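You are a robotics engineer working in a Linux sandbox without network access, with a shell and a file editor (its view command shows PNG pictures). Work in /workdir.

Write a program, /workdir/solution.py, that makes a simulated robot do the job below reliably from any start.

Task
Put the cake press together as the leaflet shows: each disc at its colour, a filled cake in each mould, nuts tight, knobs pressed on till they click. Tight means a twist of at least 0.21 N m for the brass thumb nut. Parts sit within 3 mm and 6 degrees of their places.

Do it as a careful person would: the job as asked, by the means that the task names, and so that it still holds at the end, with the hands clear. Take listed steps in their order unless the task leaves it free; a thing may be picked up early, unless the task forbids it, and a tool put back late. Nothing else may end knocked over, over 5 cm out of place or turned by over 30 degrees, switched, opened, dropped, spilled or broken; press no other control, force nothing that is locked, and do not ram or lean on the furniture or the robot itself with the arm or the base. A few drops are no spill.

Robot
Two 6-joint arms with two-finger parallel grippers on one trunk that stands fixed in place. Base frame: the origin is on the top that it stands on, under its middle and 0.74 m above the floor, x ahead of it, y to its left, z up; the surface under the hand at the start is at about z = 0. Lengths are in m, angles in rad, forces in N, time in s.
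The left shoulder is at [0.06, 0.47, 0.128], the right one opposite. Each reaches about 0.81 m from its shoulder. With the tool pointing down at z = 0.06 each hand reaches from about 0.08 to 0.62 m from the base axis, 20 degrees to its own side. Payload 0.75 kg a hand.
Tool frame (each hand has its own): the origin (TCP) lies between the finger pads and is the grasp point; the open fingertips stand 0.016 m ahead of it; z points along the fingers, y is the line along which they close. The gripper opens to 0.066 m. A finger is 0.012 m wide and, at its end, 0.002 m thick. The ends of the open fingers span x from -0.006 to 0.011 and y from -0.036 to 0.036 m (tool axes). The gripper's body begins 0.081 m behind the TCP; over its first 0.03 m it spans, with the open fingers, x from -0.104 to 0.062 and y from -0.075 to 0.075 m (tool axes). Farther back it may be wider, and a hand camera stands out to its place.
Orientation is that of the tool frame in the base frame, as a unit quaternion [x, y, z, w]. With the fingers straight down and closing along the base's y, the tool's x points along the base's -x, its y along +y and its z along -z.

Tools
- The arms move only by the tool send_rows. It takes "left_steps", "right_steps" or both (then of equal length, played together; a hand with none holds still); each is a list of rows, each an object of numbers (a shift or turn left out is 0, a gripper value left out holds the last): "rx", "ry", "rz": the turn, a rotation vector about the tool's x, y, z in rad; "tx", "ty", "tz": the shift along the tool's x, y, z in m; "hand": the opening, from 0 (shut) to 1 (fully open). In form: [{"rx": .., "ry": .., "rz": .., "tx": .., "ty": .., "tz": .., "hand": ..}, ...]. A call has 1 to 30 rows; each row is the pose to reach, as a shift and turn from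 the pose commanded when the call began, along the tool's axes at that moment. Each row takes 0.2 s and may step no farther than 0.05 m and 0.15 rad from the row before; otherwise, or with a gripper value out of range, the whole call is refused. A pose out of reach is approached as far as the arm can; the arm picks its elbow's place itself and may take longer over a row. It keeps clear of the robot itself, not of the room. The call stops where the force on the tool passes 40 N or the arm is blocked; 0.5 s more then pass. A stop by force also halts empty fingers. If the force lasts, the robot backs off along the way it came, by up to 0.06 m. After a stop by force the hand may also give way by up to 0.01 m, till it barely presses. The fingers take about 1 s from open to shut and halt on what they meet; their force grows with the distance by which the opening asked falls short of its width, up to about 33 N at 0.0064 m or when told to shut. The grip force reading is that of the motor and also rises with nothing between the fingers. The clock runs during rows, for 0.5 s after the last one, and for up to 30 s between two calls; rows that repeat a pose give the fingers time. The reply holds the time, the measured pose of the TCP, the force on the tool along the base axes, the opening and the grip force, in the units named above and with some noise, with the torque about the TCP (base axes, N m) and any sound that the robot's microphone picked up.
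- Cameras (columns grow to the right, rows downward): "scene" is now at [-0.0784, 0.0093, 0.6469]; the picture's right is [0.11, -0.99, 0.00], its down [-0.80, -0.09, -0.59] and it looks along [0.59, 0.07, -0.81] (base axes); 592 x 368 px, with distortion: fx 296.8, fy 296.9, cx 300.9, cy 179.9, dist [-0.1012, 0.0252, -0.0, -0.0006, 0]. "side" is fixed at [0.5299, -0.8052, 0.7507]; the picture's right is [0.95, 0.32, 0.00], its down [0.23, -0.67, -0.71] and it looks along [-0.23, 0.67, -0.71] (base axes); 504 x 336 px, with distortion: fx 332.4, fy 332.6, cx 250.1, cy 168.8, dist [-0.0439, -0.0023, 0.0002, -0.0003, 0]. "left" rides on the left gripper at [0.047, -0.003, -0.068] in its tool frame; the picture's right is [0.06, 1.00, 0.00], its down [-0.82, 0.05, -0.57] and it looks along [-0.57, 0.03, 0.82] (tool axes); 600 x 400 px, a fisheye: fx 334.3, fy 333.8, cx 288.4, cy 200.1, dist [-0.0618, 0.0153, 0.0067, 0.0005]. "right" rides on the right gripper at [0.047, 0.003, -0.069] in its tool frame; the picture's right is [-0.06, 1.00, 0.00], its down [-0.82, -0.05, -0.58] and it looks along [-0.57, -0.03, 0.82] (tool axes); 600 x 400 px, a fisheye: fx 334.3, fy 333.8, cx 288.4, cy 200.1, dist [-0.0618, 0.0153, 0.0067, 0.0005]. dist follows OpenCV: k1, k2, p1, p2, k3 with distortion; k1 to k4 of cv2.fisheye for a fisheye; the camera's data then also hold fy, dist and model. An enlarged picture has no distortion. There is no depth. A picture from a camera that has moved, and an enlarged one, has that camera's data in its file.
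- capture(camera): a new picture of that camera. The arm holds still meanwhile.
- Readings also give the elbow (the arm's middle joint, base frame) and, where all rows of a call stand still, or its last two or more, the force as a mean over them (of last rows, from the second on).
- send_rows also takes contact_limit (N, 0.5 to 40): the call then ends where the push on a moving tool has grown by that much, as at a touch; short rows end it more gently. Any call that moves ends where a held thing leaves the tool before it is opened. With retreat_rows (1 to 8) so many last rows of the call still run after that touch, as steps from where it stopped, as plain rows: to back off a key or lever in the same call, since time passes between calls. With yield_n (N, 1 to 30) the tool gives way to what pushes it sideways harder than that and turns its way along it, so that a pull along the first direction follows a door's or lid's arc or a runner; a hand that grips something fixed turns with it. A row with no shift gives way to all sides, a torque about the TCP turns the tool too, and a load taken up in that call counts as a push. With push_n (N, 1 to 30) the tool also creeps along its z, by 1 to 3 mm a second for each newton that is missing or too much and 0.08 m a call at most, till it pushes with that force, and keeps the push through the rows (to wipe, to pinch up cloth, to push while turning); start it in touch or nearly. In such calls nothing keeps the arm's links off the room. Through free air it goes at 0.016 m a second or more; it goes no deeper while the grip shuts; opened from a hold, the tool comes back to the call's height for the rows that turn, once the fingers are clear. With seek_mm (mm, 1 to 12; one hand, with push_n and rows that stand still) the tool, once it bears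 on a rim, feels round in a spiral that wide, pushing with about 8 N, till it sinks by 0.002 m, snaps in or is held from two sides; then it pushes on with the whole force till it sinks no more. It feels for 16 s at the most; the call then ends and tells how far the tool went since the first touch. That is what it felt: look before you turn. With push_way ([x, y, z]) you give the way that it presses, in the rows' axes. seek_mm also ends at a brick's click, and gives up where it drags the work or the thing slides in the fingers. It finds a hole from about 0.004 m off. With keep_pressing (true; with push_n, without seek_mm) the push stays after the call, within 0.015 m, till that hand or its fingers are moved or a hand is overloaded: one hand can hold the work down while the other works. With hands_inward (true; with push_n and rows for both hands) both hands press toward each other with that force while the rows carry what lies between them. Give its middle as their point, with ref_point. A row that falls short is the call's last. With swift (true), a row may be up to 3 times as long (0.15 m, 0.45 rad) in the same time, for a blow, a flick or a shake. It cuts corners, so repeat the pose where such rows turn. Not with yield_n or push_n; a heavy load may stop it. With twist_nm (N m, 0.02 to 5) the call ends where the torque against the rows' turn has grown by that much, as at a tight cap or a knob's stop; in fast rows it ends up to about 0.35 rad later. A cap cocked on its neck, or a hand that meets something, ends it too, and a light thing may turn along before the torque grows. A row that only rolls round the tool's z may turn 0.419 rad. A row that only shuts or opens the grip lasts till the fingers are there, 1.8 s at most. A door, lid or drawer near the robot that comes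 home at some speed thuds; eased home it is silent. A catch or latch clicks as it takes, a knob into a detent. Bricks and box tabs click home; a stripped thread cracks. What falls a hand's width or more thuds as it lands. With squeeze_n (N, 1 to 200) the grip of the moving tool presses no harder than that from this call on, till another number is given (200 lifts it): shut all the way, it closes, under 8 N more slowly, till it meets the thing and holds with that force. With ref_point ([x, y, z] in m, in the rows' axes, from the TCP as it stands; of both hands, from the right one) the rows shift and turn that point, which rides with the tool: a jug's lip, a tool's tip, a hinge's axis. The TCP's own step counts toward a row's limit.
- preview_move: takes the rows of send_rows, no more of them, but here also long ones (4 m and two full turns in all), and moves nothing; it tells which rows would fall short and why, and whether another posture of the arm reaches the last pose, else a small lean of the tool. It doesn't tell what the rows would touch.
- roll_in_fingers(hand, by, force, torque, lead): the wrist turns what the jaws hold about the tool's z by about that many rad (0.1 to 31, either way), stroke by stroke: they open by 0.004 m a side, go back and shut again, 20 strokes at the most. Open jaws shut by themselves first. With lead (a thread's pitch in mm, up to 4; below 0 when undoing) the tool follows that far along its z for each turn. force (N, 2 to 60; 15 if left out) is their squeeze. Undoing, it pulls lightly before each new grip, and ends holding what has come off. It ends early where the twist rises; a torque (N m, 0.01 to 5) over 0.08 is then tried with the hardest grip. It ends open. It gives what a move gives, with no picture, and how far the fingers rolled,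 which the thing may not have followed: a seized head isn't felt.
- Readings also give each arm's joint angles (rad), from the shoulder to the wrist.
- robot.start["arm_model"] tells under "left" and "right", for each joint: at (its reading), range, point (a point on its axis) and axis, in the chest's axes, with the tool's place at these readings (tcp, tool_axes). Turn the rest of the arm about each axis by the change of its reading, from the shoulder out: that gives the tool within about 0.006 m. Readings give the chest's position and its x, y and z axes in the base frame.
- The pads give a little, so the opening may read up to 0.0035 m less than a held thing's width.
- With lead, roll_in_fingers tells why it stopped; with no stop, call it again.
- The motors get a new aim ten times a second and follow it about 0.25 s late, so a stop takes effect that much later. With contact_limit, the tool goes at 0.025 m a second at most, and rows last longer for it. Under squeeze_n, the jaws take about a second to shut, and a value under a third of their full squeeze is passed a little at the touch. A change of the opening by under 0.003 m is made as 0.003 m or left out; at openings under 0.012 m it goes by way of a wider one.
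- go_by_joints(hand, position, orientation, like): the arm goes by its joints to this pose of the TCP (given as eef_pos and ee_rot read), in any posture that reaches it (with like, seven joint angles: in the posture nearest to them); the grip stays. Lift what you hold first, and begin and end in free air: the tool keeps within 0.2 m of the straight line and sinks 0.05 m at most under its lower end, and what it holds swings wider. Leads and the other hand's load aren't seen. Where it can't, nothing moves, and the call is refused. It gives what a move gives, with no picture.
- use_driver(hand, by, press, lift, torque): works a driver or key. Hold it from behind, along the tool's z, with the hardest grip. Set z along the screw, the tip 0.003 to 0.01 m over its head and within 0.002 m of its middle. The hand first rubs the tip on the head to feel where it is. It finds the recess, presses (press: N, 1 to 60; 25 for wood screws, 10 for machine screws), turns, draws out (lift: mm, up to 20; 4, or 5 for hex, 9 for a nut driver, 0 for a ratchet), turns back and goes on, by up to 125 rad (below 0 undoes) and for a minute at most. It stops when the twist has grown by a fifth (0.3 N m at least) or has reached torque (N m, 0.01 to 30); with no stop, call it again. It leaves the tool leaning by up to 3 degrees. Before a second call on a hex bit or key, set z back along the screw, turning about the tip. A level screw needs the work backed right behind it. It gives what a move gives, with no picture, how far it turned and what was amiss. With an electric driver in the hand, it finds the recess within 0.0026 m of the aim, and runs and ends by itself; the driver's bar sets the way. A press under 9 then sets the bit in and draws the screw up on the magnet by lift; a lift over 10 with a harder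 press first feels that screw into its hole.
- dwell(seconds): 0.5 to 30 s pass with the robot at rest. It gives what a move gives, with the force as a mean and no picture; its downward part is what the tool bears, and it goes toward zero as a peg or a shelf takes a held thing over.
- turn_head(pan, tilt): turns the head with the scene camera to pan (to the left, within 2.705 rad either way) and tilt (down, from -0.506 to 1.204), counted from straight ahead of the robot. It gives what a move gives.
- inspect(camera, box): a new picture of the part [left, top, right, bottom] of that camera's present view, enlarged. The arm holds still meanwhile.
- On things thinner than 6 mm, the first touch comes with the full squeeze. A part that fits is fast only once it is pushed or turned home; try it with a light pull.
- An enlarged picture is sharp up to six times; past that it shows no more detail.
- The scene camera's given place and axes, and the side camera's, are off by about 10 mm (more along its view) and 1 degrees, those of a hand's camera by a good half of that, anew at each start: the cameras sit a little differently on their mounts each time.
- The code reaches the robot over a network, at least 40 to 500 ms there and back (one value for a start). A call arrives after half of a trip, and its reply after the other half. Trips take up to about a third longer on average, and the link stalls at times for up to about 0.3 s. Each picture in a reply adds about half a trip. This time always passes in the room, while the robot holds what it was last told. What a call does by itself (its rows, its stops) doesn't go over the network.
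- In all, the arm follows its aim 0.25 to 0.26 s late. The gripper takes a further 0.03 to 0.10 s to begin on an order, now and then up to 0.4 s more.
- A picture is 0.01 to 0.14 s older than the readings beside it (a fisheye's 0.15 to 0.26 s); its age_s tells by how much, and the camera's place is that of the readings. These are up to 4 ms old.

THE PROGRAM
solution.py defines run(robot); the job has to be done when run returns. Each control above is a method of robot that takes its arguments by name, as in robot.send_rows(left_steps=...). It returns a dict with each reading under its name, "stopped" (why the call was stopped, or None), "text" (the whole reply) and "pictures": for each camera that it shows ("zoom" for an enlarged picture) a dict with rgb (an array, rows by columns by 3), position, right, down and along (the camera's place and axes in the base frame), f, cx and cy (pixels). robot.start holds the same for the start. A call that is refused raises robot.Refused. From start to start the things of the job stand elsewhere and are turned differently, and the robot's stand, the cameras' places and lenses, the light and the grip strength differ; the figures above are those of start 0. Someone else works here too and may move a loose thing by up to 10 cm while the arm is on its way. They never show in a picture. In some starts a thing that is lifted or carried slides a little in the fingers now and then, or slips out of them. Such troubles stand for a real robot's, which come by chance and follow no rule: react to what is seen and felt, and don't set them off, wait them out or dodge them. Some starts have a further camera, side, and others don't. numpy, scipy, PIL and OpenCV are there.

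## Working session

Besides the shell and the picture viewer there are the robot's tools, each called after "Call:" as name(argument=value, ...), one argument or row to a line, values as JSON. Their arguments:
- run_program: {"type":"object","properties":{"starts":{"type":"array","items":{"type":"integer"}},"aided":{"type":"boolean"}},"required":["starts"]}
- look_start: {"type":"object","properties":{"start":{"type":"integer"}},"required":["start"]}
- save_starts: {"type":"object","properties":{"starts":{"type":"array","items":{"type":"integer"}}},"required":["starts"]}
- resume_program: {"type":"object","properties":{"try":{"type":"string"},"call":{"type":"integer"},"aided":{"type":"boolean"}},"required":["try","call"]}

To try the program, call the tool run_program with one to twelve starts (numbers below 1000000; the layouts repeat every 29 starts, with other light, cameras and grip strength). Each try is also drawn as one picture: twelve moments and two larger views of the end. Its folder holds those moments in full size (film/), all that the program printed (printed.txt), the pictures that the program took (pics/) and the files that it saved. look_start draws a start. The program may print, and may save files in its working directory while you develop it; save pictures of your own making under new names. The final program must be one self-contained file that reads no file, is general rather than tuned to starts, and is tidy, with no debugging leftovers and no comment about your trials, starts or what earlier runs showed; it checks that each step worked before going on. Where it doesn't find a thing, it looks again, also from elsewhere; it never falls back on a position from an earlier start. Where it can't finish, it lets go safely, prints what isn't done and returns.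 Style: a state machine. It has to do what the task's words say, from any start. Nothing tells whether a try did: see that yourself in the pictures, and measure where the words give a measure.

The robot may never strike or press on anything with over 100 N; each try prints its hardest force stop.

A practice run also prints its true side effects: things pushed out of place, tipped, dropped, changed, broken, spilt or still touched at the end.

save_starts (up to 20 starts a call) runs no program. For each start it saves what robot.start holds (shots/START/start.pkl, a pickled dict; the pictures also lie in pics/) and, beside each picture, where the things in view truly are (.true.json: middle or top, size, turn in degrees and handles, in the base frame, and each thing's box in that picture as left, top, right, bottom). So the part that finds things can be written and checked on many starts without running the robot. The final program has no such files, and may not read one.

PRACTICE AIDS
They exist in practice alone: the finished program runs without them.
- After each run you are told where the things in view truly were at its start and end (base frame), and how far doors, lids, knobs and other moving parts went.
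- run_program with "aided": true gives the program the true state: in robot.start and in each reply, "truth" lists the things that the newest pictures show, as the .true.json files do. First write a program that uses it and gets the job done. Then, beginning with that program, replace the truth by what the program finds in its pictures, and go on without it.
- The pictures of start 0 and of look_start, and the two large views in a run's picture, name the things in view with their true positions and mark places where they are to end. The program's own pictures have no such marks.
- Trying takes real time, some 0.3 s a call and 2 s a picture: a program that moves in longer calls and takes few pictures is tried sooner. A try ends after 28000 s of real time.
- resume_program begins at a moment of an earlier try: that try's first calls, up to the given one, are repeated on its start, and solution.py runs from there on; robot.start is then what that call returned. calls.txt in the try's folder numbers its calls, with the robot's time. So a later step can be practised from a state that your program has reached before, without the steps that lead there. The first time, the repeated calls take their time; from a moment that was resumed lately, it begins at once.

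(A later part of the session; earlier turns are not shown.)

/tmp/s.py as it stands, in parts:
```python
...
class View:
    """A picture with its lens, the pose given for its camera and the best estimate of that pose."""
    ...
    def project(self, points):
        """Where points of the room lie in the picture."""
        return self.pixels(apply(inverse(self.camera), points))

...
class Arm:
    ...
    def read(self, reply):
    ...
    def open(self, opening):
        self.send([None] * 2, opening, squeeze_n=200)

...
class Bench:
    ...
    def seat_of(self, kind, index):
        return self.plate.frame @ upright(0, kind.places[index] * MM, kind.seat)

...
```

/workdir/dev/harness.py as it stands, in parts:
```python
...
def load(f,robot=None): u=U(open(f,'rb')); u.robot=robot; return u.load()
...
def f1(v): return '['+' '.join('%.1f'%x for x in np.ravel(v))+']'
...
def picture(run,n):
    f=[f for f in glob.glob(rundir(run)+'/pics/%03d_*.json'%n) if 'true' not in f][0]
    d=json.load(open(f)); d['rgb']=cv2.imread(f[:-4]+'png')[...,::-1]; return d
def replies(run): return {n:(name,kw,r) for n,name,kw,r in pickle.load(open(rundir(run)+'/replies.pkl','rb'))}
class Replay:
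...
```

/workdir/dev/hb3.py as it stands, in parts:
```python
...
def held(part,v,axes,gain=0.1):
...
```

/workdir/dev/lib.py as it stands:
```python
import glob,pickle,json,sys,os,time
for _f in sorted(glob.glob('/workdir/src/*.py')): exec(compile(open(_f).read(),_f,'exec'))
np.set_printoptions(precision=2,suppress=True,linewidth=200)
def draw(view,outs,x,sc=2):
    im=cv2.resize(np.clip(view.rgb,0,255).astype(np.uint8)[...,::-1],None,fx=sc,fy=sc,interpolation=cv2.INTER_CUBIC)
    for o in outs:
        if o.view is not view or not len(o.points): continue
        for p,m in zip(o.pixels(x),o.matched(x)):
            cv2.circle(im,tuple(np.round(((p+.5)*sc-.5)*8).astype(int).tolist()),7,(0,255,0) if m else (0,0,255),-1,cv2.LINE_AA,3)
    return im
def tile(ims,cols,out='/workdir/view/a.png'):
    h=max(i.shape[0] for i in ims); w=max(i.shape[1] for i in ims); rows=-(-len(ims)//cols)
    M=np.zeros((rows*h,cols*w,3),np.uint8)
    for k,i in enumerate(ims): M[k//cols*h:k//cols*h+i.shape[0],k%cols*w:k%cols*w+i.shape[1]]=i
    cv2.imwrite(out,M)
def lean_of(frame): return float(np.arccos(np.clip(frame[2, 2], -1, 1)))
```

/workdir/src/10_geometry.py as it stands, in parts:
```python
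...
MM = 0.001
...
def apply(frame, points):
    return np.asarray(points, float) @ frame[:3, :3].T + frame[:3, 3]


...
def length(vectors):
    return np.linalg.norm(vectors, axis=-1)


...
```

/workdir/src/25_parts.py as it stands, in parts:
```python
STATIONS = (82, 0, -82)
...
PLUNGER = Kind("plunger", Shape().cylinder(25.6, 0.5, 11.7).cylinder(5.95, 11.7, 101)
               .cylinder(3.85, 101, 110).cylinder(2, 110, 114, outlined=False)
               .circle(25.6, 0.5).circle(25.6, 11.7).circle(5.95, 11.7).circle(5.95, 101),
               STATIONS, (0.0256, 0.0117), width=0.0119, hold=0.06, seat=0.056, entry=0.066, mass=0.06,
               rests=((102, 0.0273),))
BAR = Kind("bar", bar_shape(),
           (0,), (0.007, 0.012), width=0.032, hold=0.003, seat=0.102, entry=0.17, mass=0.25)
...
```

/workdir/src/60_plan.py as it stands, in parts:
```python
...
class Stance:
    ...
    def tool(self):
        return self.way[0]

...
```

View /workdir/runs/050_start101/film.png

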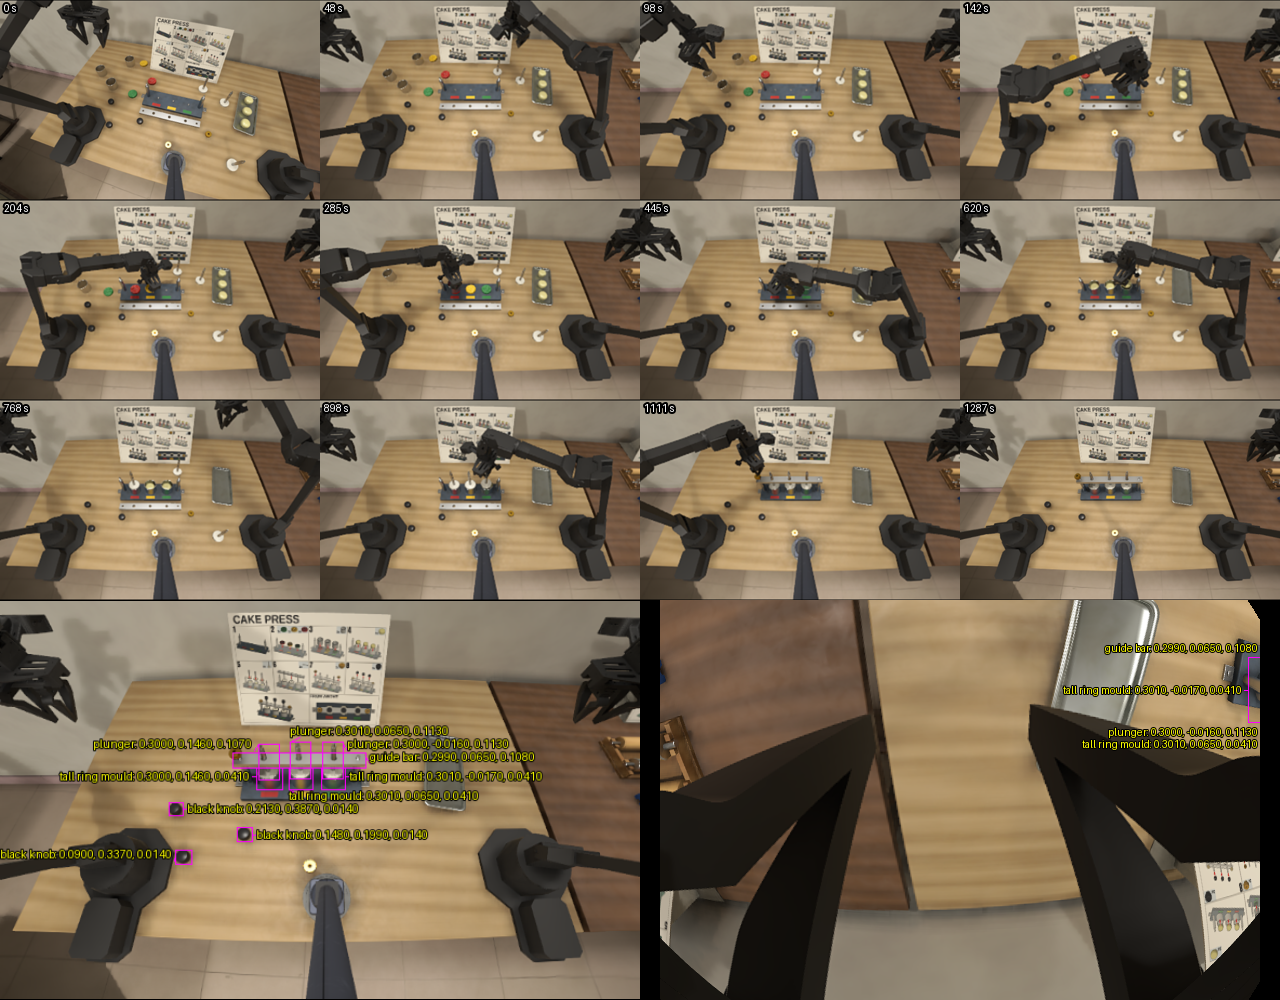

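```bash
cd /workdir/runs/050_start101; ls; ls film; ls pics | wc -l; head -c 1500 calls.txt; cat printed.txt | head -20
```

```text
calls.txt
film
film.png
pics
printed.txt
solution.py
00_0s.png
01_48s.png
02_98s.png
03_142s.png
04_204s.png
05_285s.png
06_445s.png
07_620s.png
08_768s.png
09_898s.png
10_1111s.png
11_1287s.png
450
1 1.7 s go_by_joints
2 2.7 s go_by_joints
3 4.0 s turn_head
4 4.1 s inspect
5 4.3 s inspect
6 4.4 s inspect
7 4.6 s inspect
8 4.7 s inspect
9 4.9 s inspect
10 5.1 s inspect
11 5.2 s inspect
12 5.4 s inspect
13 23.4 s go_by_joints
14 25.0 s send_rows
15 25.1 s capture
16 27.1 s send_rows
17 27.3 s capture
18 29.3 s go_by_joints
19 34.7 s send_rows
20 34.8 s capture
21 37.3 s go_by_joints
22 41.2 s send_rows
23 41.3 s capture
24 42.8 s go_by_joints
25 47.9 s send_rows
26 48.0 s capture
27 49.4 s go_by_joints
28 54.5 s send_rows
29 54.5 s capture
30 56.1 s go_by_joints
31 61.3 s send_rows
32 61.4 s capture
33 63.1 s go_by_joints
34 67.7 s send_rows
35 67.8 s capture
36 69.4 s go_by_joints
37 74.5 s send_rows
38 74.6 s capture
39 76.2 s go_by_joints
40 80.9 s send_rows
41 86.2 s send_rows
42 87.1 s go_by_joints
43 88.9 s send_rows
44 89.0 s capture
45 90.7 s send_rows
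46 90.8 s capture
47 92.8 s go_by_joints
48 98.2 s send_rows
49 98.3 s capture
50 100.9 s go_by_joints
51 105.0 s send_rows
52 105.0 s capture
53 106.5 s go_by_joints
54 111.1 s send_rows
55 111.2 s capture
56 112.7 s go_by_joints
57 118.5 s send_rows
58 118.6 s capture
59 120.2 s go_by_joints
60 125.5 s send_rows
61 125.6 s capture
62 127.3 s go_by_joints
63 131.9 s send_rows
64 132.0 s capture
65 133.7 s go_by_joints
66 139.2 s send_rows
67 139.3 s capture
68 141.8 s send_rows
69 142.7 s go_by_joints
70 147.9 s send_rows
71 152.8 s send_rows
72 152.9 s capture
73 155.1 s send_rows
74 155.2 s capture
75 157.3 s senSetback in SCREW: the nut does not sit straight on its stud
Setback in VERIFY: the nut does not sit in its place
Setback in VERIFY: the nut does not sit in its place
Setback in VERIFY: the nut does not sit in its place
Setback in VERIFY: the nut does not sit in its place
Setback in VERIFY: the nut does not sit in its place
Setback in VERIFY: the nut does not sit in its place
Setback in VERIFY: the nut does not sit in its place
Not done: nut 1, nut 2, knob 1, knob 2, knob 3
```

```bash
cd /workdir/runs/050_start101; python - <<'E'
import glob,os,json
calls=[l.split() for l in open('calls.txt')]
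caps=[c for c in calls if c[3] in('capture','inspect')]
fs=sorted(glob.glob('pics/*.png'))
fs=[f for f in fs if not os.path.basename(f).startswith('000')]
print(len(caps),len(fs))
for c,f in zip(caps,fs):
    if c[3]=='capture' and 400<float(c[1])<1140:
        d=json.load(open(f[:-3]+'json')); print(c[0],c[1],os.path.basename(f),[round(x,3) for x in d['position']])
E
```

```text
221 221
223 406.8 261_right.png [0.407, -0.339, 0.146]
225 409.1 263_right.png [0.407, -0.339, 0.125]
229 416.3 267_right.png [0.406, -0.339, 0.123]
235 436.8 274_right.png [0.293, 0.147, 0.199]
239 441.6 278_right.png [0.295, 0.146, 0.188]
254 482.7 295_left.png [0.272, 0.179, 0.199]
260 499.0 302_right.png [0.214, -0.346, 0.129]
262 501.4 304_right.png [0.214, -0.346, 0.108]
267 510.6 309_right.png [0.216, -0.346, 0.106]
270 518.3 312_right.png [0.269, 0.013, 0.161]
272 520.2 314_right.png [0.268, 0.016, 0.157]
284 553.2 327_left.png [0.27, 0.1, 0.198]
299 576.2 343_left.png [0.272, 0.099, 0.199]
306 596.6 351_right.png [0.295, -0.346, 0.138]
309 600.6 354_right.png [0.295, -0.346, 0.118]
314 609.7 359_right.png [0.295, -0.346, 0.113]
317 616.8 362_right.png [0.266, -0.051, 0.172]
323 624.0 369_right.png [0.266, -0.05, 0.166]
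331 639.7 377_right.png [0.265, -0.05, 0.196]
344 660.2 391_right.png [0.266, -0.052, 0.199]
348 673.2 395_right.png [0.324, -0.232, 0.223]
350 675.7 397_right.png [0.324, -0.232, 0.201]
354 682.6 401_right.png [0.324, -0.231, 0.157]
358 693.9 406_right.png [0.119, 0.009, 0.168]
363 702.0 411_right.png [0.119, 0.01, 0.212]
371 726.3 420_left.png [0.126, 0.091, 0.223]
373 728.6 422_left.png [0.127, 0.087, 0.202]
377 735.6 426_left.png [0.126, 0.087, 0.159]
380 740.5 429_left.png [0.266, 0.175, 0.221]
383 744.0 432_left.png [0.267, 0.174, 0.213]
387 750.5 436_left.png [0.267, 0.173, 0.266]
394 772.5 444_right.png [0.39, -0.114, 0.223]
397 776.7 447_right.png [0.392, -0.112, 0.2]
401 783.6 451_right.png [0.391, -0.113, 0.157]
404 790.1 454_right.png [0.119, 0.01, 0.165]
409 798.3 459_right.png [0.119, 0.01, 0.216]
417 822.0 468_left.png [0.125, 0.089, 0.223]
419 824.2 470_left.png [0.126, 0.088, 0.202]
423 831.2 474_left.png [0.126, 0.089, 0.159]
426 836.2 477_left.png [0.27, 0.096, 0.223]
429 840.3 480_left.png [0.272, 0.098, 0.213]
433 846.8 484_left.png [0.271, 0.096, 0.266]
441 869.8 493_right.png [0.041, -0.296, 0.221]
443 872.2 495_right.png [0.039, -0.293, 0.201]
449 882.2 501_right.png [0.04, -0.294, 0.158]
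452 888.8 504_right.png [0.264, -0.054, 0.225]
458 896.8 510_right.png [0.265, -0.052, 0.214]
466 909.4 519_right.png [0.265, -0.051, 0.27]
474 932.6 527_left.png [0.2, 0.106, 0.123]
476 935.3 529_left.png [0.201, 0.106, 0.101]
480 941.7 533_left.png [0.201, 0.105, 0.101]
483 947.2 537_left.png [0.291, 0.105, 0.269]
489 955.0 543_left.png [0.292, 0.106, 0.259]
496 965.8 550_left.png [0.293, 0.105, 0.216]
504 995.3 558_right.png [0.137, -0.174, 0.124]
506 998.7 561_right.png [0.138, -0.172, 0.105]
513 1009.8 568_right.png [0.138, -0.172, 0.105]
516 1014.7 571_right.png [0.13, -0.064, 0.115]
521 1022.1 576_right.png [0.129, -0.06, 0.116]
529 1047.3 584_left.png [0.134, 0.023, 0.128]
531 1050.6 586_left.png [0.136, 0.02, 0.107]
538 1061.8 594_left.png [0.134, 0.022, 0.105]
541 1068.8 597_left.png [0.266, 0.234, 0.23]
543 1070.8 599_left.png [0.265, 0.234, 0.218]
549 1081.4 605_left.png [0.323, 0.162, 0.215]
567 1108.7 623_left.png [0.267, 0.234, 0.227]
569 1111.1 626_left.png [0.266, 0.234, 0.247]
571 1113.6 628_left.png [0.267, 0.235, 0.269]
588 1135.7 645_left.png [0.294, 0.248, 0.228]
590 1138.2 647_left.png [0.294, 0.248, 0.248]
```

```bash
cd /workdir/dev; cat > mont.py <<'E'
import sys,glob,cv2,numpy as np
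run=sorted(glob.glob('/workdir/runs/%s*'%sys.argv[1]))[0]
ims=[]
for n in sys.argv[2:]:
    f=glob.glob(run+'/pics/%03d_*.png'%int(n))[0]; im=cv2.resize(cv2.imread(f),(600,400)); cv2.putText(im,n,(5,20),0,.6,(0,255,255),2); ims.append(im)
c=3 if len(ims)>4 else 2
while len(ims)%c: ims.append(0*ims[0])
cv2.imwrite('/workdir/view/a.png',np.vstack([np.hstack(ims[i:i+c]) for i in range(0,len(ims),c)]))
E
python mont.py 050 267 274 278 295 429 436; sed -n 226,256p ../runs/050_start101/calls.txt | tr '\n' ';'
```

```text
226 411.2 s send_rows;227 414.4 s send_rows;228 416.2 s send_rows;229 416.3 s capture;230 417.2 s go_by_joints;231 422.6 s send_rows;232 427.5 s send_rows;233 432.3 s send_rows;234 436.7 s send_rows;235 436.8 s capture;236 438.8 s send_rows;237 440.3 s send_rows;238 441.5 s send_rows;239 441.6 s capture;240 443.7 s send_rows;241 445.1 s send_rows;242 446.9 s send_rows;243 448.6 s send_rows;244 452.2 s send_rows;245 454.4 s send_rows;246 455.7 s go_by_joints;247 460.2 s send_rows;248 465.1 s send_rows;249 469.9 s send_rows;250 474.5 s send_rows;251 475.5 s send_rows;252 476.4 s go_by_joints;253 482.6 s send_rows;254 482.7 s capture;255 484.5 s go_by_joints;256 490.8 s send_rows;
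```

View /workdir/view/a.png

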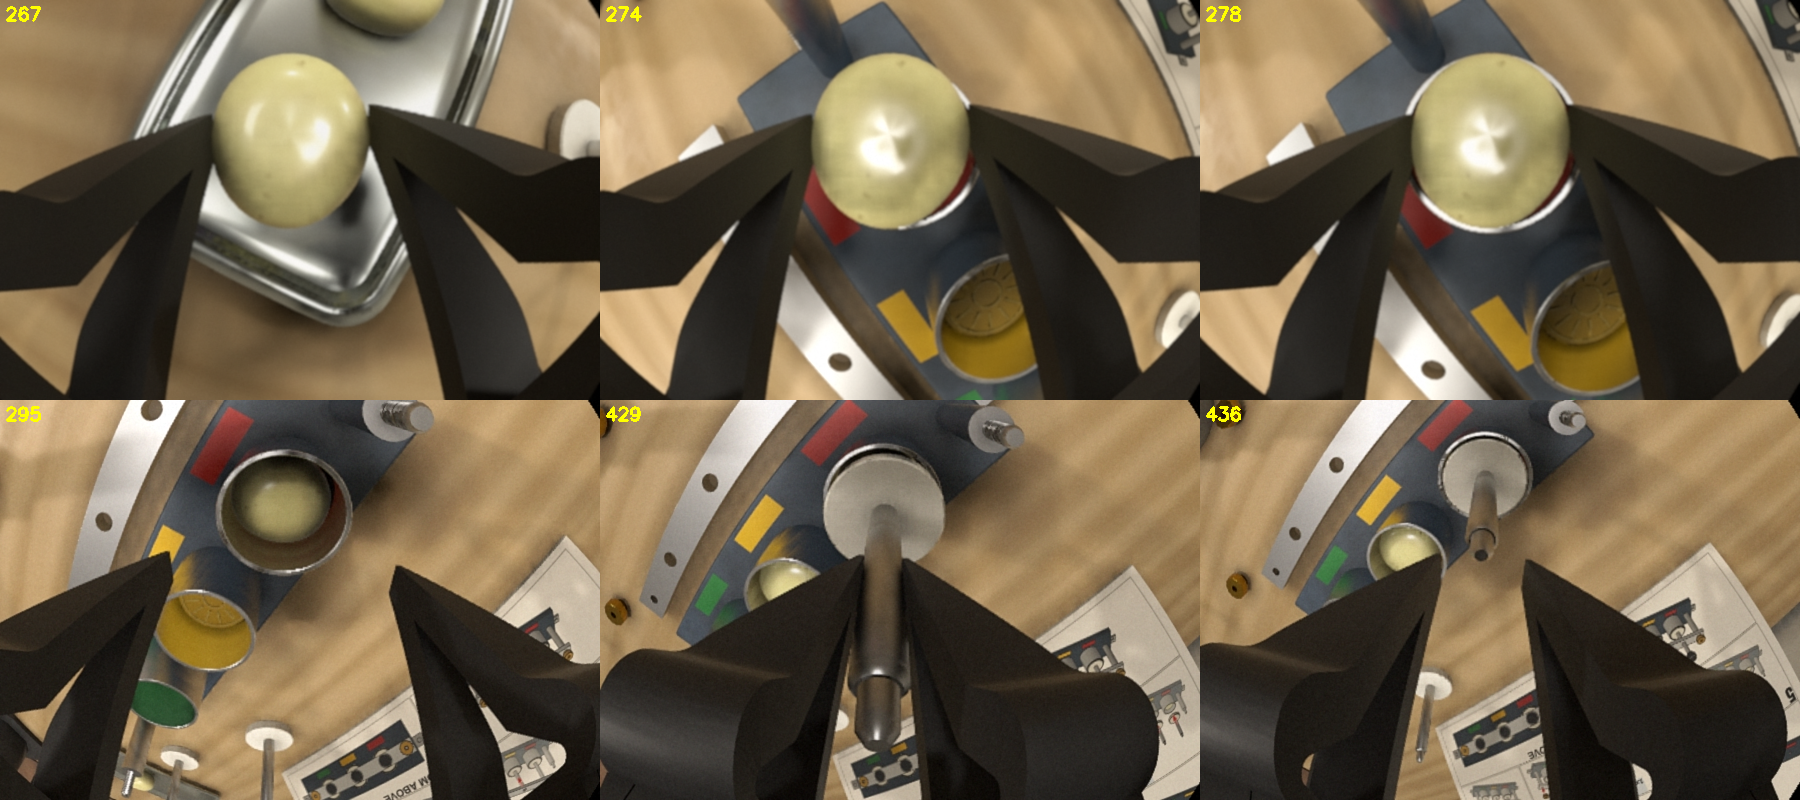

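```bash
cd /workdir/dev; python mont.py 050 537 543 550 597 599 605 623 626 645; sed -n '483,496p;541,567p' ../runs/050_start101/calls.txt | tr '\n' ';'
```

```text
483 947.2 s capture;484 949.2 s send_rows;485 950.6 s send_rows;486 952.1 s send_rows;487 953.5 s send_rows;488 954.9 s send_rows;489 955.0 s capture;490 956.6 s send_rows;491 958.0 s send_rows;492 959.2 s send_rows;493 962.2 s send_rows;494 963.5 s send_rows;495 965.7 s send_rows;496 965.8 s capture;541 1068.8 s capture;542 1070.8 s send_rows;543 1070.8 s capture;544 1072.8 s send_rows;545 1074.2 s send_rows;546 1076.4 s send_rows;547 1077.6 s send_rows;548 1081.3 s send_rows;549 1081.4 s capture;550 1082.3 s go_by_joints;551 1083.3 s send_rows;552 1084.1 s go_by_joints;553 1090.0 s send_rows;554 1095.8 s send_rows;555 1095.9 s inspect;556 1096.1 s inspect;557 1096.2 s inspect;558 1096.4 s inspect;559 1096.6 s inspect;560 1096.7 s inspect;561 1096.9 s inspect;562 1097.0 s inspect;563 1097.2 s inspect;564 1102.5 s send_rows;565 1103.3 s go_by_joints;566 1108.6 s send_rows;567 1108.7 s capture;
```

View /workdir/view/a.png

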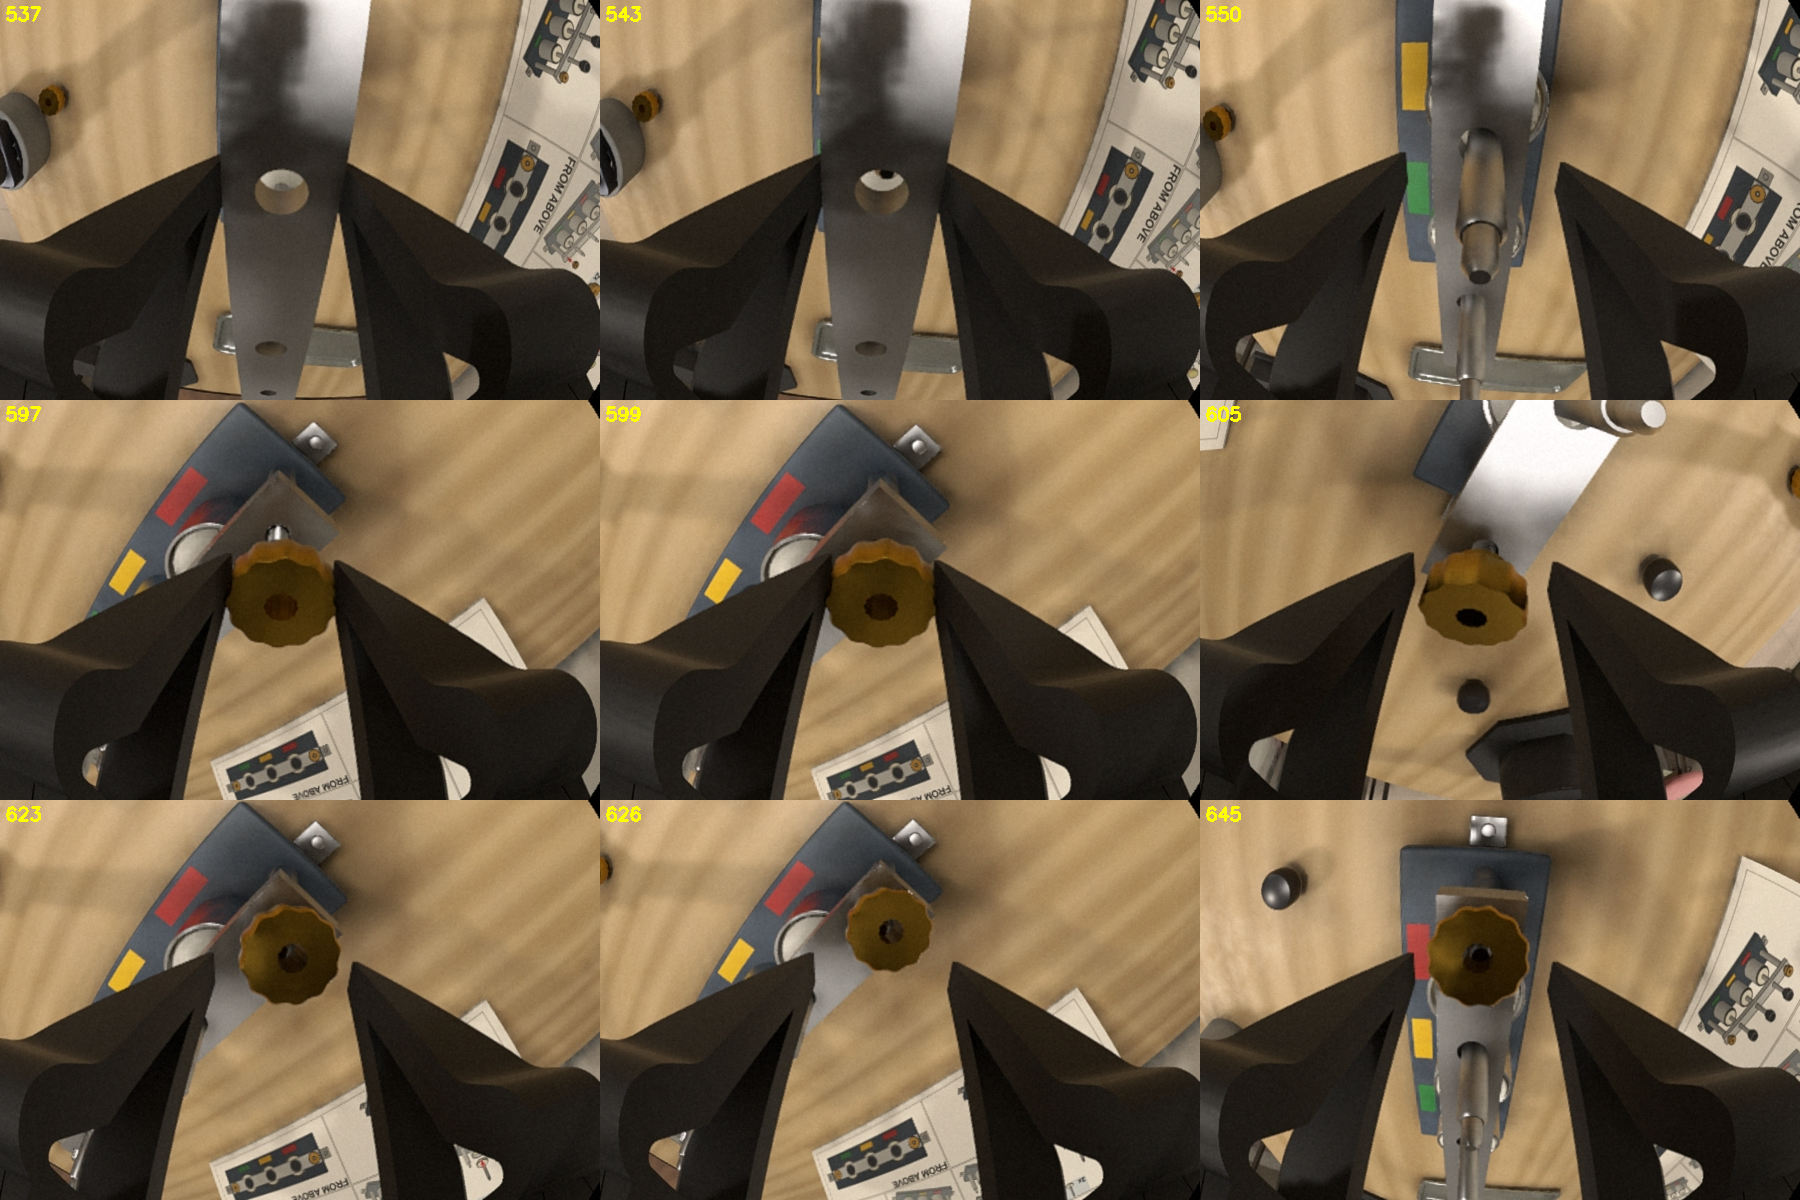

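```bash
cd /workdir/dev; python - <<'E'
from harness import *
ims=[]
for n in (436,477,484,504,519,527,533,584,594,597,623,626):
    v=View(picture('050',n),blur=.1)
    p=v.project(np.array([[.3,.147,.066]]))[0]; q=v.project(np.array([[.3,.147+.06,.066],[.36,.147,.066]])); r=max(length(q-p))
    if not(0<p[0]<600 and 0<p[1]<400): continue
    M=np.array([[200/r,0,200-200/r*p[0]],[0,200/r,200-200/r*p[1]]]); im=cv2.warpAffine(v.rgb[...,::-1].copy(),M,(400,400),flags=cv2.INTER_CUBIC).clip(0,255).astype('u1'); cv2.putText(im,str(n),(5,20),0,.6,(0,255,255),2); ims.append(im)
while len(ims)%4: ims.append(0*ims[0])
cv2.imwrite('/workdir/view/a.png',np.vstack([np.hstack(ims[i:i+4]) for i in range(0,len(ims),4)]))
E
```

```text
(no output)
```

View /workdir/view/a.png

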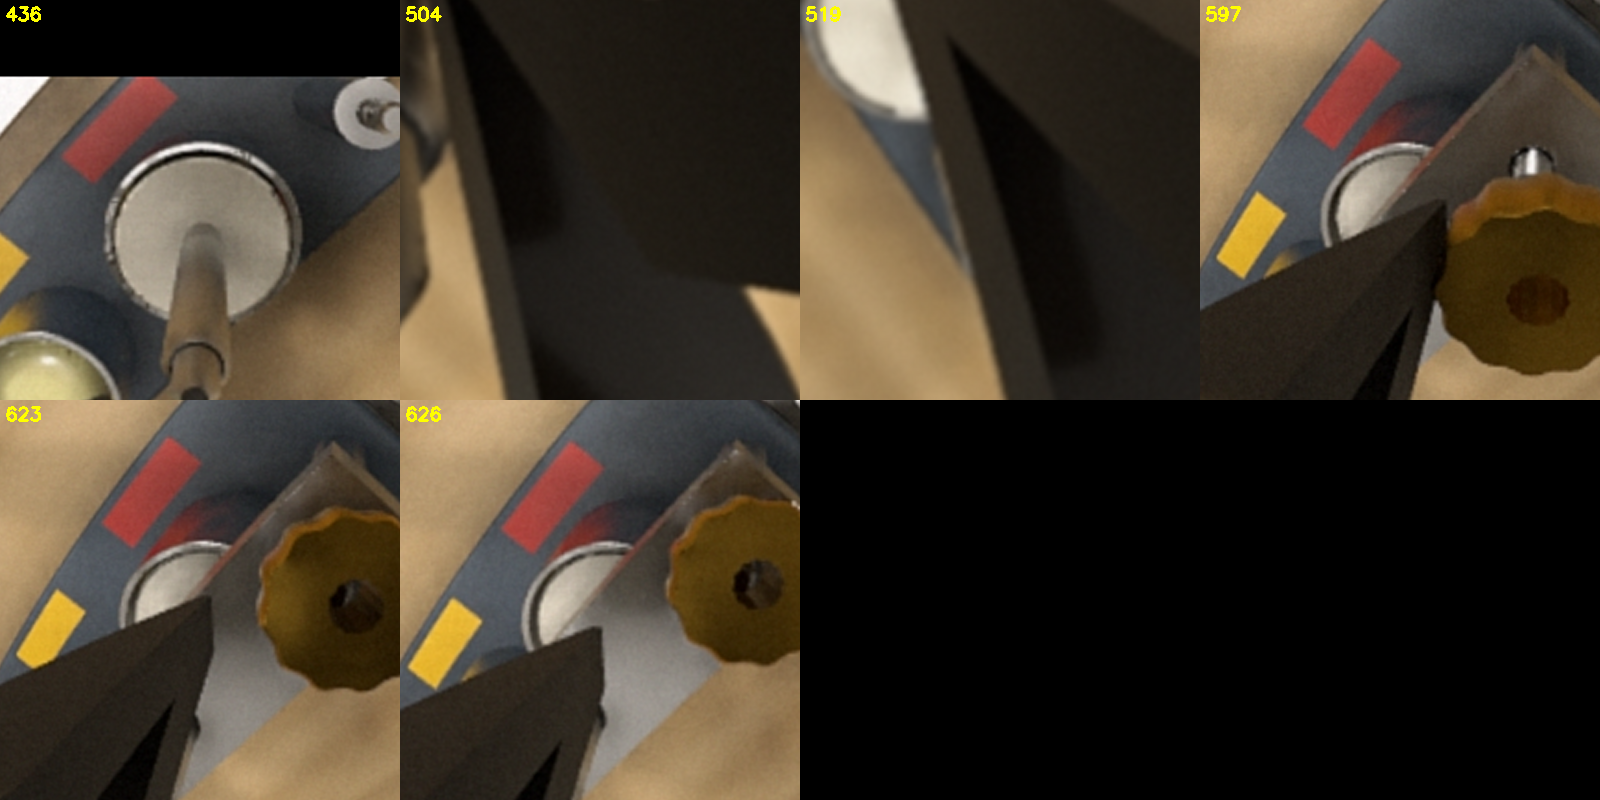

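```bash
cd /workdir; cat > dev/peek.py <<'E'
def run(robot):
    r=robot.start
    for t in r.get('truth',[]):
        if any(k in t['name'] for k in('plunger','bar','cake','nut','mould')): print(t['name'],t['centre'],t.get('yaw'),t.get('tilt'))
    for k in('left_eef_pos','left_contact_force','left_moment','left_gripper_width'): print(k,r[k])
E
cp dev/peek.py solution.py
```

```text
(no output)
```

Call:
resume_program(
  try="050_start101",
  call=492,
  aided=true,
)

```text
start 101: the program ran to its end; ended at 959 s after 0 calls; force stops 0; side effects: press bar is still touched; picture: runs/051_start101/film.png
truly, at the start (base frame, m): red pattern disc middle [0.41, 0.218, 0.007], turned -55.0 degrees; tall ring mould middle [0.317, 0.428, 0.025], turned 170.0 degrees; filled cake middle [0.267, -0.314, 0.017], turned -100.0 degrees; plunger middle [0.057, -0.253, 0.057], turned -93.0 degrees; yellow pattern disc middle [0.539, 0.314, 0.007], turned -112.0 degrees; tall ring mould middle [0.395, 0.542, 0.025], turned -169.0 degrees; filled cake middle [0.341, -0.328, 0.017], turned -30.0 degrees; plunger middle [0.369, -0.207, 0.057], turned -86.0 degrees; green pattern disc middle [0.295, 0.296, 0.007], turned 110.0 degrees; tall ring mould middle [0.516, 0.398, 0.025], turned 89.0 degrees; filled cake middle [0.415, -0.342, 0.017], turned 40.0 degrees; plunger middle [0.429, -0.083, 0.057], turned 114.0 degrees; guide bar middle [0.208, 0.065, 0.006], turned -90.0 degrees; black knob middle [0.148, 0.199, 0.014], turned -115.0 degrees; black knob middle [0.09, 0.337, 0.014], turned -64.0 degrees; black knob middle [0.213, 0.387, 0.014], turned 172.0 degrees
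truly, at the end (base frame, m): red pattern disc middle [0.3, 0.146, 0.023], turned -65.0 degrees; tall ring mould middle [0.3, 0.146, 0.041], turned 119.0 degrees; filled cake middle [0.299, 0.066, 0.043], turned -51.0 degrees; plunger middle [0.3, -0.015, 0.113], turned -123.0 degrees; yellow pattern disc middle [0.301, 0.065, 0.023], turned -81.0 degrees; tall ring mould middle [0.301, -0.017, 0.041], turned 117.0 degrees; filled cake middle [0.3, -0.017, 0.043], turned -19.0 degrees; plunger middle [0.301, 0.145, 0.113], turned -16.0 degrees; green pattern disc middle [0.301, -0.018, 0.023], turned 59.0 degrees; tall ring mould middle [0.301, 0.065, 0.041], turned 39.0 degrees; filled cake middle [0.298, 0.146, 0.043], turned -94.0 degrees; plunger middle [0.301, 0.065, 0.113], turned 164.0 degrees; guide bar middle [0.3, 0.066, 0.178], turned -90.0 degrees; black knob middle [0.148, 0.199, 0.014], turned -115.0 degrees; black knob middle [0.09, 0.337, 0.014], turned -64.0 degrees; black knob middle [0.213, 0.387, 0.014], turned 172.0 degrees
tall ring mould [0.3, 0.146, 0.041] 119.0 0
filled cake [0.299, 0.066, 0.043] -51.0 0
plunger [0.3, -0.015, 0.113] -123.0 0
tall ring mould [0.301, -0.017, 0.041] 117.0 0
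filled cake [0.3, -0.017, 0.043] -19.0 0
plunger [0.301, 0.145, 0.113] -16.0 0
tall ring mould [0.301, 0.065, 0.041] 39.0 0
filled cake [0.298, 0.146, 0.043] -94.0 0
plunger [0.301, 0.065, 0.113] 164.0 0
guide bar [0.3, 0.066, 0.178] -90.0 0
left_eef_pos [0.3003, 0.0603, 0.1916]
left_contact_force [2.2, -2.6, -1.7]
left_moment [0.36, 0.13, -0.02]
left_gripper_width 0.0317
```

```bash
cd /workdir/dev; cat pl.py | head -30; cat rd.py; cat sum.py; ls ../runs | tr '\n' ' '
```

```text
from harness import *
for d in sorted(glob.glob('/workdir/runs/%s*'%sys.argv[1])):
    out=os.path.basename(d)[9:]+':'; seen=set()
    for f in sorted(glob.glob(d+'/ck/*CHOOSE*')):
        A=upgrade(load(f)[0]); n=len(A.bench.seated)
        if n in seen or n==len(JOBS): continue
        seen.add(n); A.failures=Counter(); A.setbacks=Counter()
        try:
            A.choose(); T=A.transfer; out+=' %s%s%s%.0f/%.0f'%(A.job[0].name[0].upper(),T.pick.arm.hand[0],'' if T.final else '*',T.lean/DEG,T.cost)
        except Setback as e: out+=' !'+A.job[0].name
    print(out)
import sys; sys.path.insert(0,'/workdir/dev')
from harness import *
run,a0,b0=sys.argv[1],int(sys.argv[2]),int(sys.argv[3]); R=replies(run)
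cks=sorted(glob.glob(rundir(run)+'/ck/*'),key=os.path.getmtime); last=None
for n in range(a0,b0+1):
    if n not in R or 'left_eef_pos' not in R[n][2]: continue
    ck=[f for f in cks if int(os.path.basename(f)[:4])<n][-1]
    if ck!=last: A,_=load(ck); last=ck; print(os.path.basename(ck))
    name,kw,r=R[n]; h=kw.get('hand') or ('left' if 'left_steps' in kw else 'right'); a=[x for x in A.arms if x.hand==h][0]; a.read(r)
    x=difference(a.tool@a.held.frame,A.transfer.goal)[:3] if a.held else difference(a.tool,(A.stance if a is A.arm or not A.transfer.brace else A.transfer.brace).tool)[:3]
    print(n,name[:4],len(kw.get(h+'_steps',[])),h[0],'t%.0f'%r['clock'],f1(x*1000),'w%.1f'%(r[h+'_gripper_width']*1000),'g%.0f'%r[h+'_gripper_force'],'F',f1(r.get(h+'_mean force',r[h+'_contact_force'])),'Mz',r[h+'_moment'][2],'roll %.2f'%a.readings[5])
import sys,glob,re
for d in sorted(glob.glob('/workdir/runs/%s'%sys.argv[1]+'*'*('start' not in sys.argv[1]))):
    out=[];cur=d.split('/')[-1]
    for l in open(d+'/log.txt'):
        l=l.rstrip(); w=l.split()
        if not w: continue
        if l.startswith('CHOOSE'):
            out.append(cur); m=re.search(r'cpu=\S+ (\w+ \d \w)\w+ (\w+).*lean (\S+) cost (\S+)',l)
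            cur='%s %s'%(w[1],'%s%s l%s c%s:'%(m[1],'' if m[2]=='final' else ' RELAY',m[3],m[4]) if m else 'CHOOSE')
        elif w[0].startswith('ov'):
            m=float(w[3][2:])
            if m<.5: cur+=' %s:%s%.2f'%(w[0],w[1].replace('find_','')[:4],m)
        elif w[0] in('GRASP',) and len(w)>4: cur+=' '+w[4]
        elif w[0].startswith('VERIFY'): cur+=' '+w[2]+' '+' '.join(w[5:])
        elif w[0].isupper() and w[0] in('APPROACH','GRASP','CARRY','LOWER','RELEASE','ALIGN','CALIBRATE','RECOVER','ACCEPT','VIEW_CAKE','BRACE_ROD','SEARCH'): pass
        elif w[0].isupper(): cur+=' '+w[0]+w[1]
        elif 'out of reach' in l: cur+='' if cur.endswith('OOR') else ' '+w[0]+('body' if 'body' in l else '')+'OOR'
        elif 'torque grew' in l: pass
        elif w[0][0]=='#' and 'left the tool' in l and 'heard' not in l: cur+=' '+w[0]+'LEFT'
        elif l.endswith('heard: snap'): cur+=' snap'
        elif w[0]=='!!': cur+='\n   '+l[:110].replace('Setback in ','')
        else: cur+='\n      '+l.strip()[:int(sys.argv[3]) if len(sys.argv)>3 else 230]
    out.append(cur); print('\n'.join(out[int(sys.argv[2]) if len(sys.argv)>2 else 0:]))
003_start2 004_start2 005_start2 006_start2 006_start31 006_start60 007_start10 007_start2 007_start60 008_start13 008_start21 008_start24 008_start9 009_start9 010_start9 011_start9 012_start9 013_start9 014_start9 015_start9 016_start9 017_start9 018_start9 019_start9 020_start9 021_start9 022_start0 022_start1 022_start3 022_start4 023_start1 024_start1 025_start1 026_start1 027_start1 028_start1 029_start1 030_start11 030_start12 030_start14 030_start16 030_start18 030_start2 030_start21 030_start28 030_start5 030_start6 030_start7 030_start8 031_start12 032_start19 032_start28 033_start19 034_start19 035_start19 036_start19 037_start11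 037_start15 037_start17 037_start20 037_start22 037_start23 037_start25 037_start26 037_start27 037_start28 038_start19 038_start26 038_start28 039_start15 040_start15 041_start19 042_start19 043_start17 044_start17 045_start17 046_start25 047_start25 048_start25 049_start25 050_start101 051_start101 
```

```bash
cd /workdir/dev; cat > ba.py <<'E'
from harness import *
for run in sys.argv[1:]:
  for d in sorted(glob.glob('/workdir/runs/%s*'%run)):
    if not os.path.exists(d+'/replies.pkl'): continue
    R=replies(os.path.basename(d)+'/') if 0 else {n:(a,k,r) for n,a,k,r in pickle.load(open(d+'/replies.pkl','rb'))}
    for f in sorted(glob.glob(d+'/ck/*LOWER*')):
        try: A=load(f)[0]
        except Exception as e: continue
        if A.job[0] is not BAR or not A.transfer.final: continue
        n=int(os.path.basename(f)[:4]); P0=A.bench.plate.place
        out=os.path.basename(d)[:11]+' seen'
        for i in range(3):
            p=A.bench.seated[PLUNGER,i]; out+=' '+f1((apply(p.frame,[0,0,.101])-A.bench.seat_of(PLUNGER,i)[:3,3])[:2]*1e3)
        T=R[n][2].get('truth')
        if T:
            c=np.array([round(P0[0]/.05)*.05,round((P0[1]-.015)/.05)*.05+.015]); out+=' plate'+f1((P0[:2]-c)*1e3)+' true'
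            for y in STATIONS:
                t=[np.array(t['centre'][:2])-c-(0,y*MM) for t in T if t['name']=='plunger']; t=min(t,key=length); out+=' %d,%d'%tuple(np.round(t*1e3))
            t=[t for t in T if 'bar' in t['name']][0]; out+=' bar %d,%d y%s'%(*np.round((t['centre'][:2]-c)*1e3),t['yaw'])
        h=A.arm.hand; r=R[n+1][2]; A.arm.read(r); out+=' dz %.1f F%s'%(((A.arm.tool@A.arm.held.frame)[2,3]-BAR.seat)*1e3,f1(r[h+'_contact_force']))
        print(out)
E
python ba.py 037 030
```

```text
037_start11 seen [1.6 1.1] [-0.1 0.2] [2.0 1.0] plate[-0.5 -0.0] true 2,1 0,0 2,1 bar 0,0 y-90.0 dz 0.4 F[6.5 14.3 8.2]
037_start15 seen [1.4 0.1] [2.0 0.6] [0.7 1.7] plate[-0.6 0.0] true 1,0 2,0 1,1 bar 0,0 y-90.0 dz 0.1 F[-1.8 -4.0 -4.3]
037_start20 seen [2.5 -0.5] [3.4 -1.1] [1.5 0.6] plate[-0.7 -0.1] true 2,0 3,-1 2,0 bar 1,0 y-90.0 dz 0.8 F[2.8 4.1 -0.5]
037_start25 seen [1.4 -1.0] [-0.7 1.5] [0.7 -2.1] plate[-0.6 -0.1] true 1,0 -1,1 1,-2 bar 0,0 y-90.0 dz 0.3 F[2.0 -2.2 -1.5]
037_start26 seen [0.5 4.8] [1.2 1.8] [0.4 0.6] plate[-0.6 0.3] true -1,2 1,2 1,1 bar 0,1 y-90.0 dz -0.1 F[2.3 5.4 2.3]
037_start27 seen [0.5 0.8] [1.4 2.0] [1.7 0.8] plate[-0.8 -0.0] true 1,1 1,1 2,0 bar 0,0 y-90.0 dz 0.3 F[3.1 7.6 0.1]
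037_start28 seen [-0.9 0.2] [0.3 0.5] [0.9 1.3] plate[-0.6 0.1] true -1,1 1,1 0,0 bar 0,0 y90.0 dz -0.1 F[5.4 10.0 3.9]Traceback (most recent call last):
  File "/workdir/dev/ba.py", line 20, in <module>
    h=A.arm.hand; r=R[n+1][2]; A.arm.read(r); out+=' dz %.1f F%s'%(((A.arm.tool@A.arm.held.frame)[2,3]-BAR.seat)*1e3,f1(r[h+'_contact_force']))
                               ~~~~~~~~~~^^^
  File "/workdir/src/40_arm.py", line 183, in read
    self.clicked |= any(sound in str(reply.get("heard")) for sound in ("snap", "click"))
    ^^^^^^^^^^^^
AttributeError: 'Arm' object has no attribute 'clicked'
```

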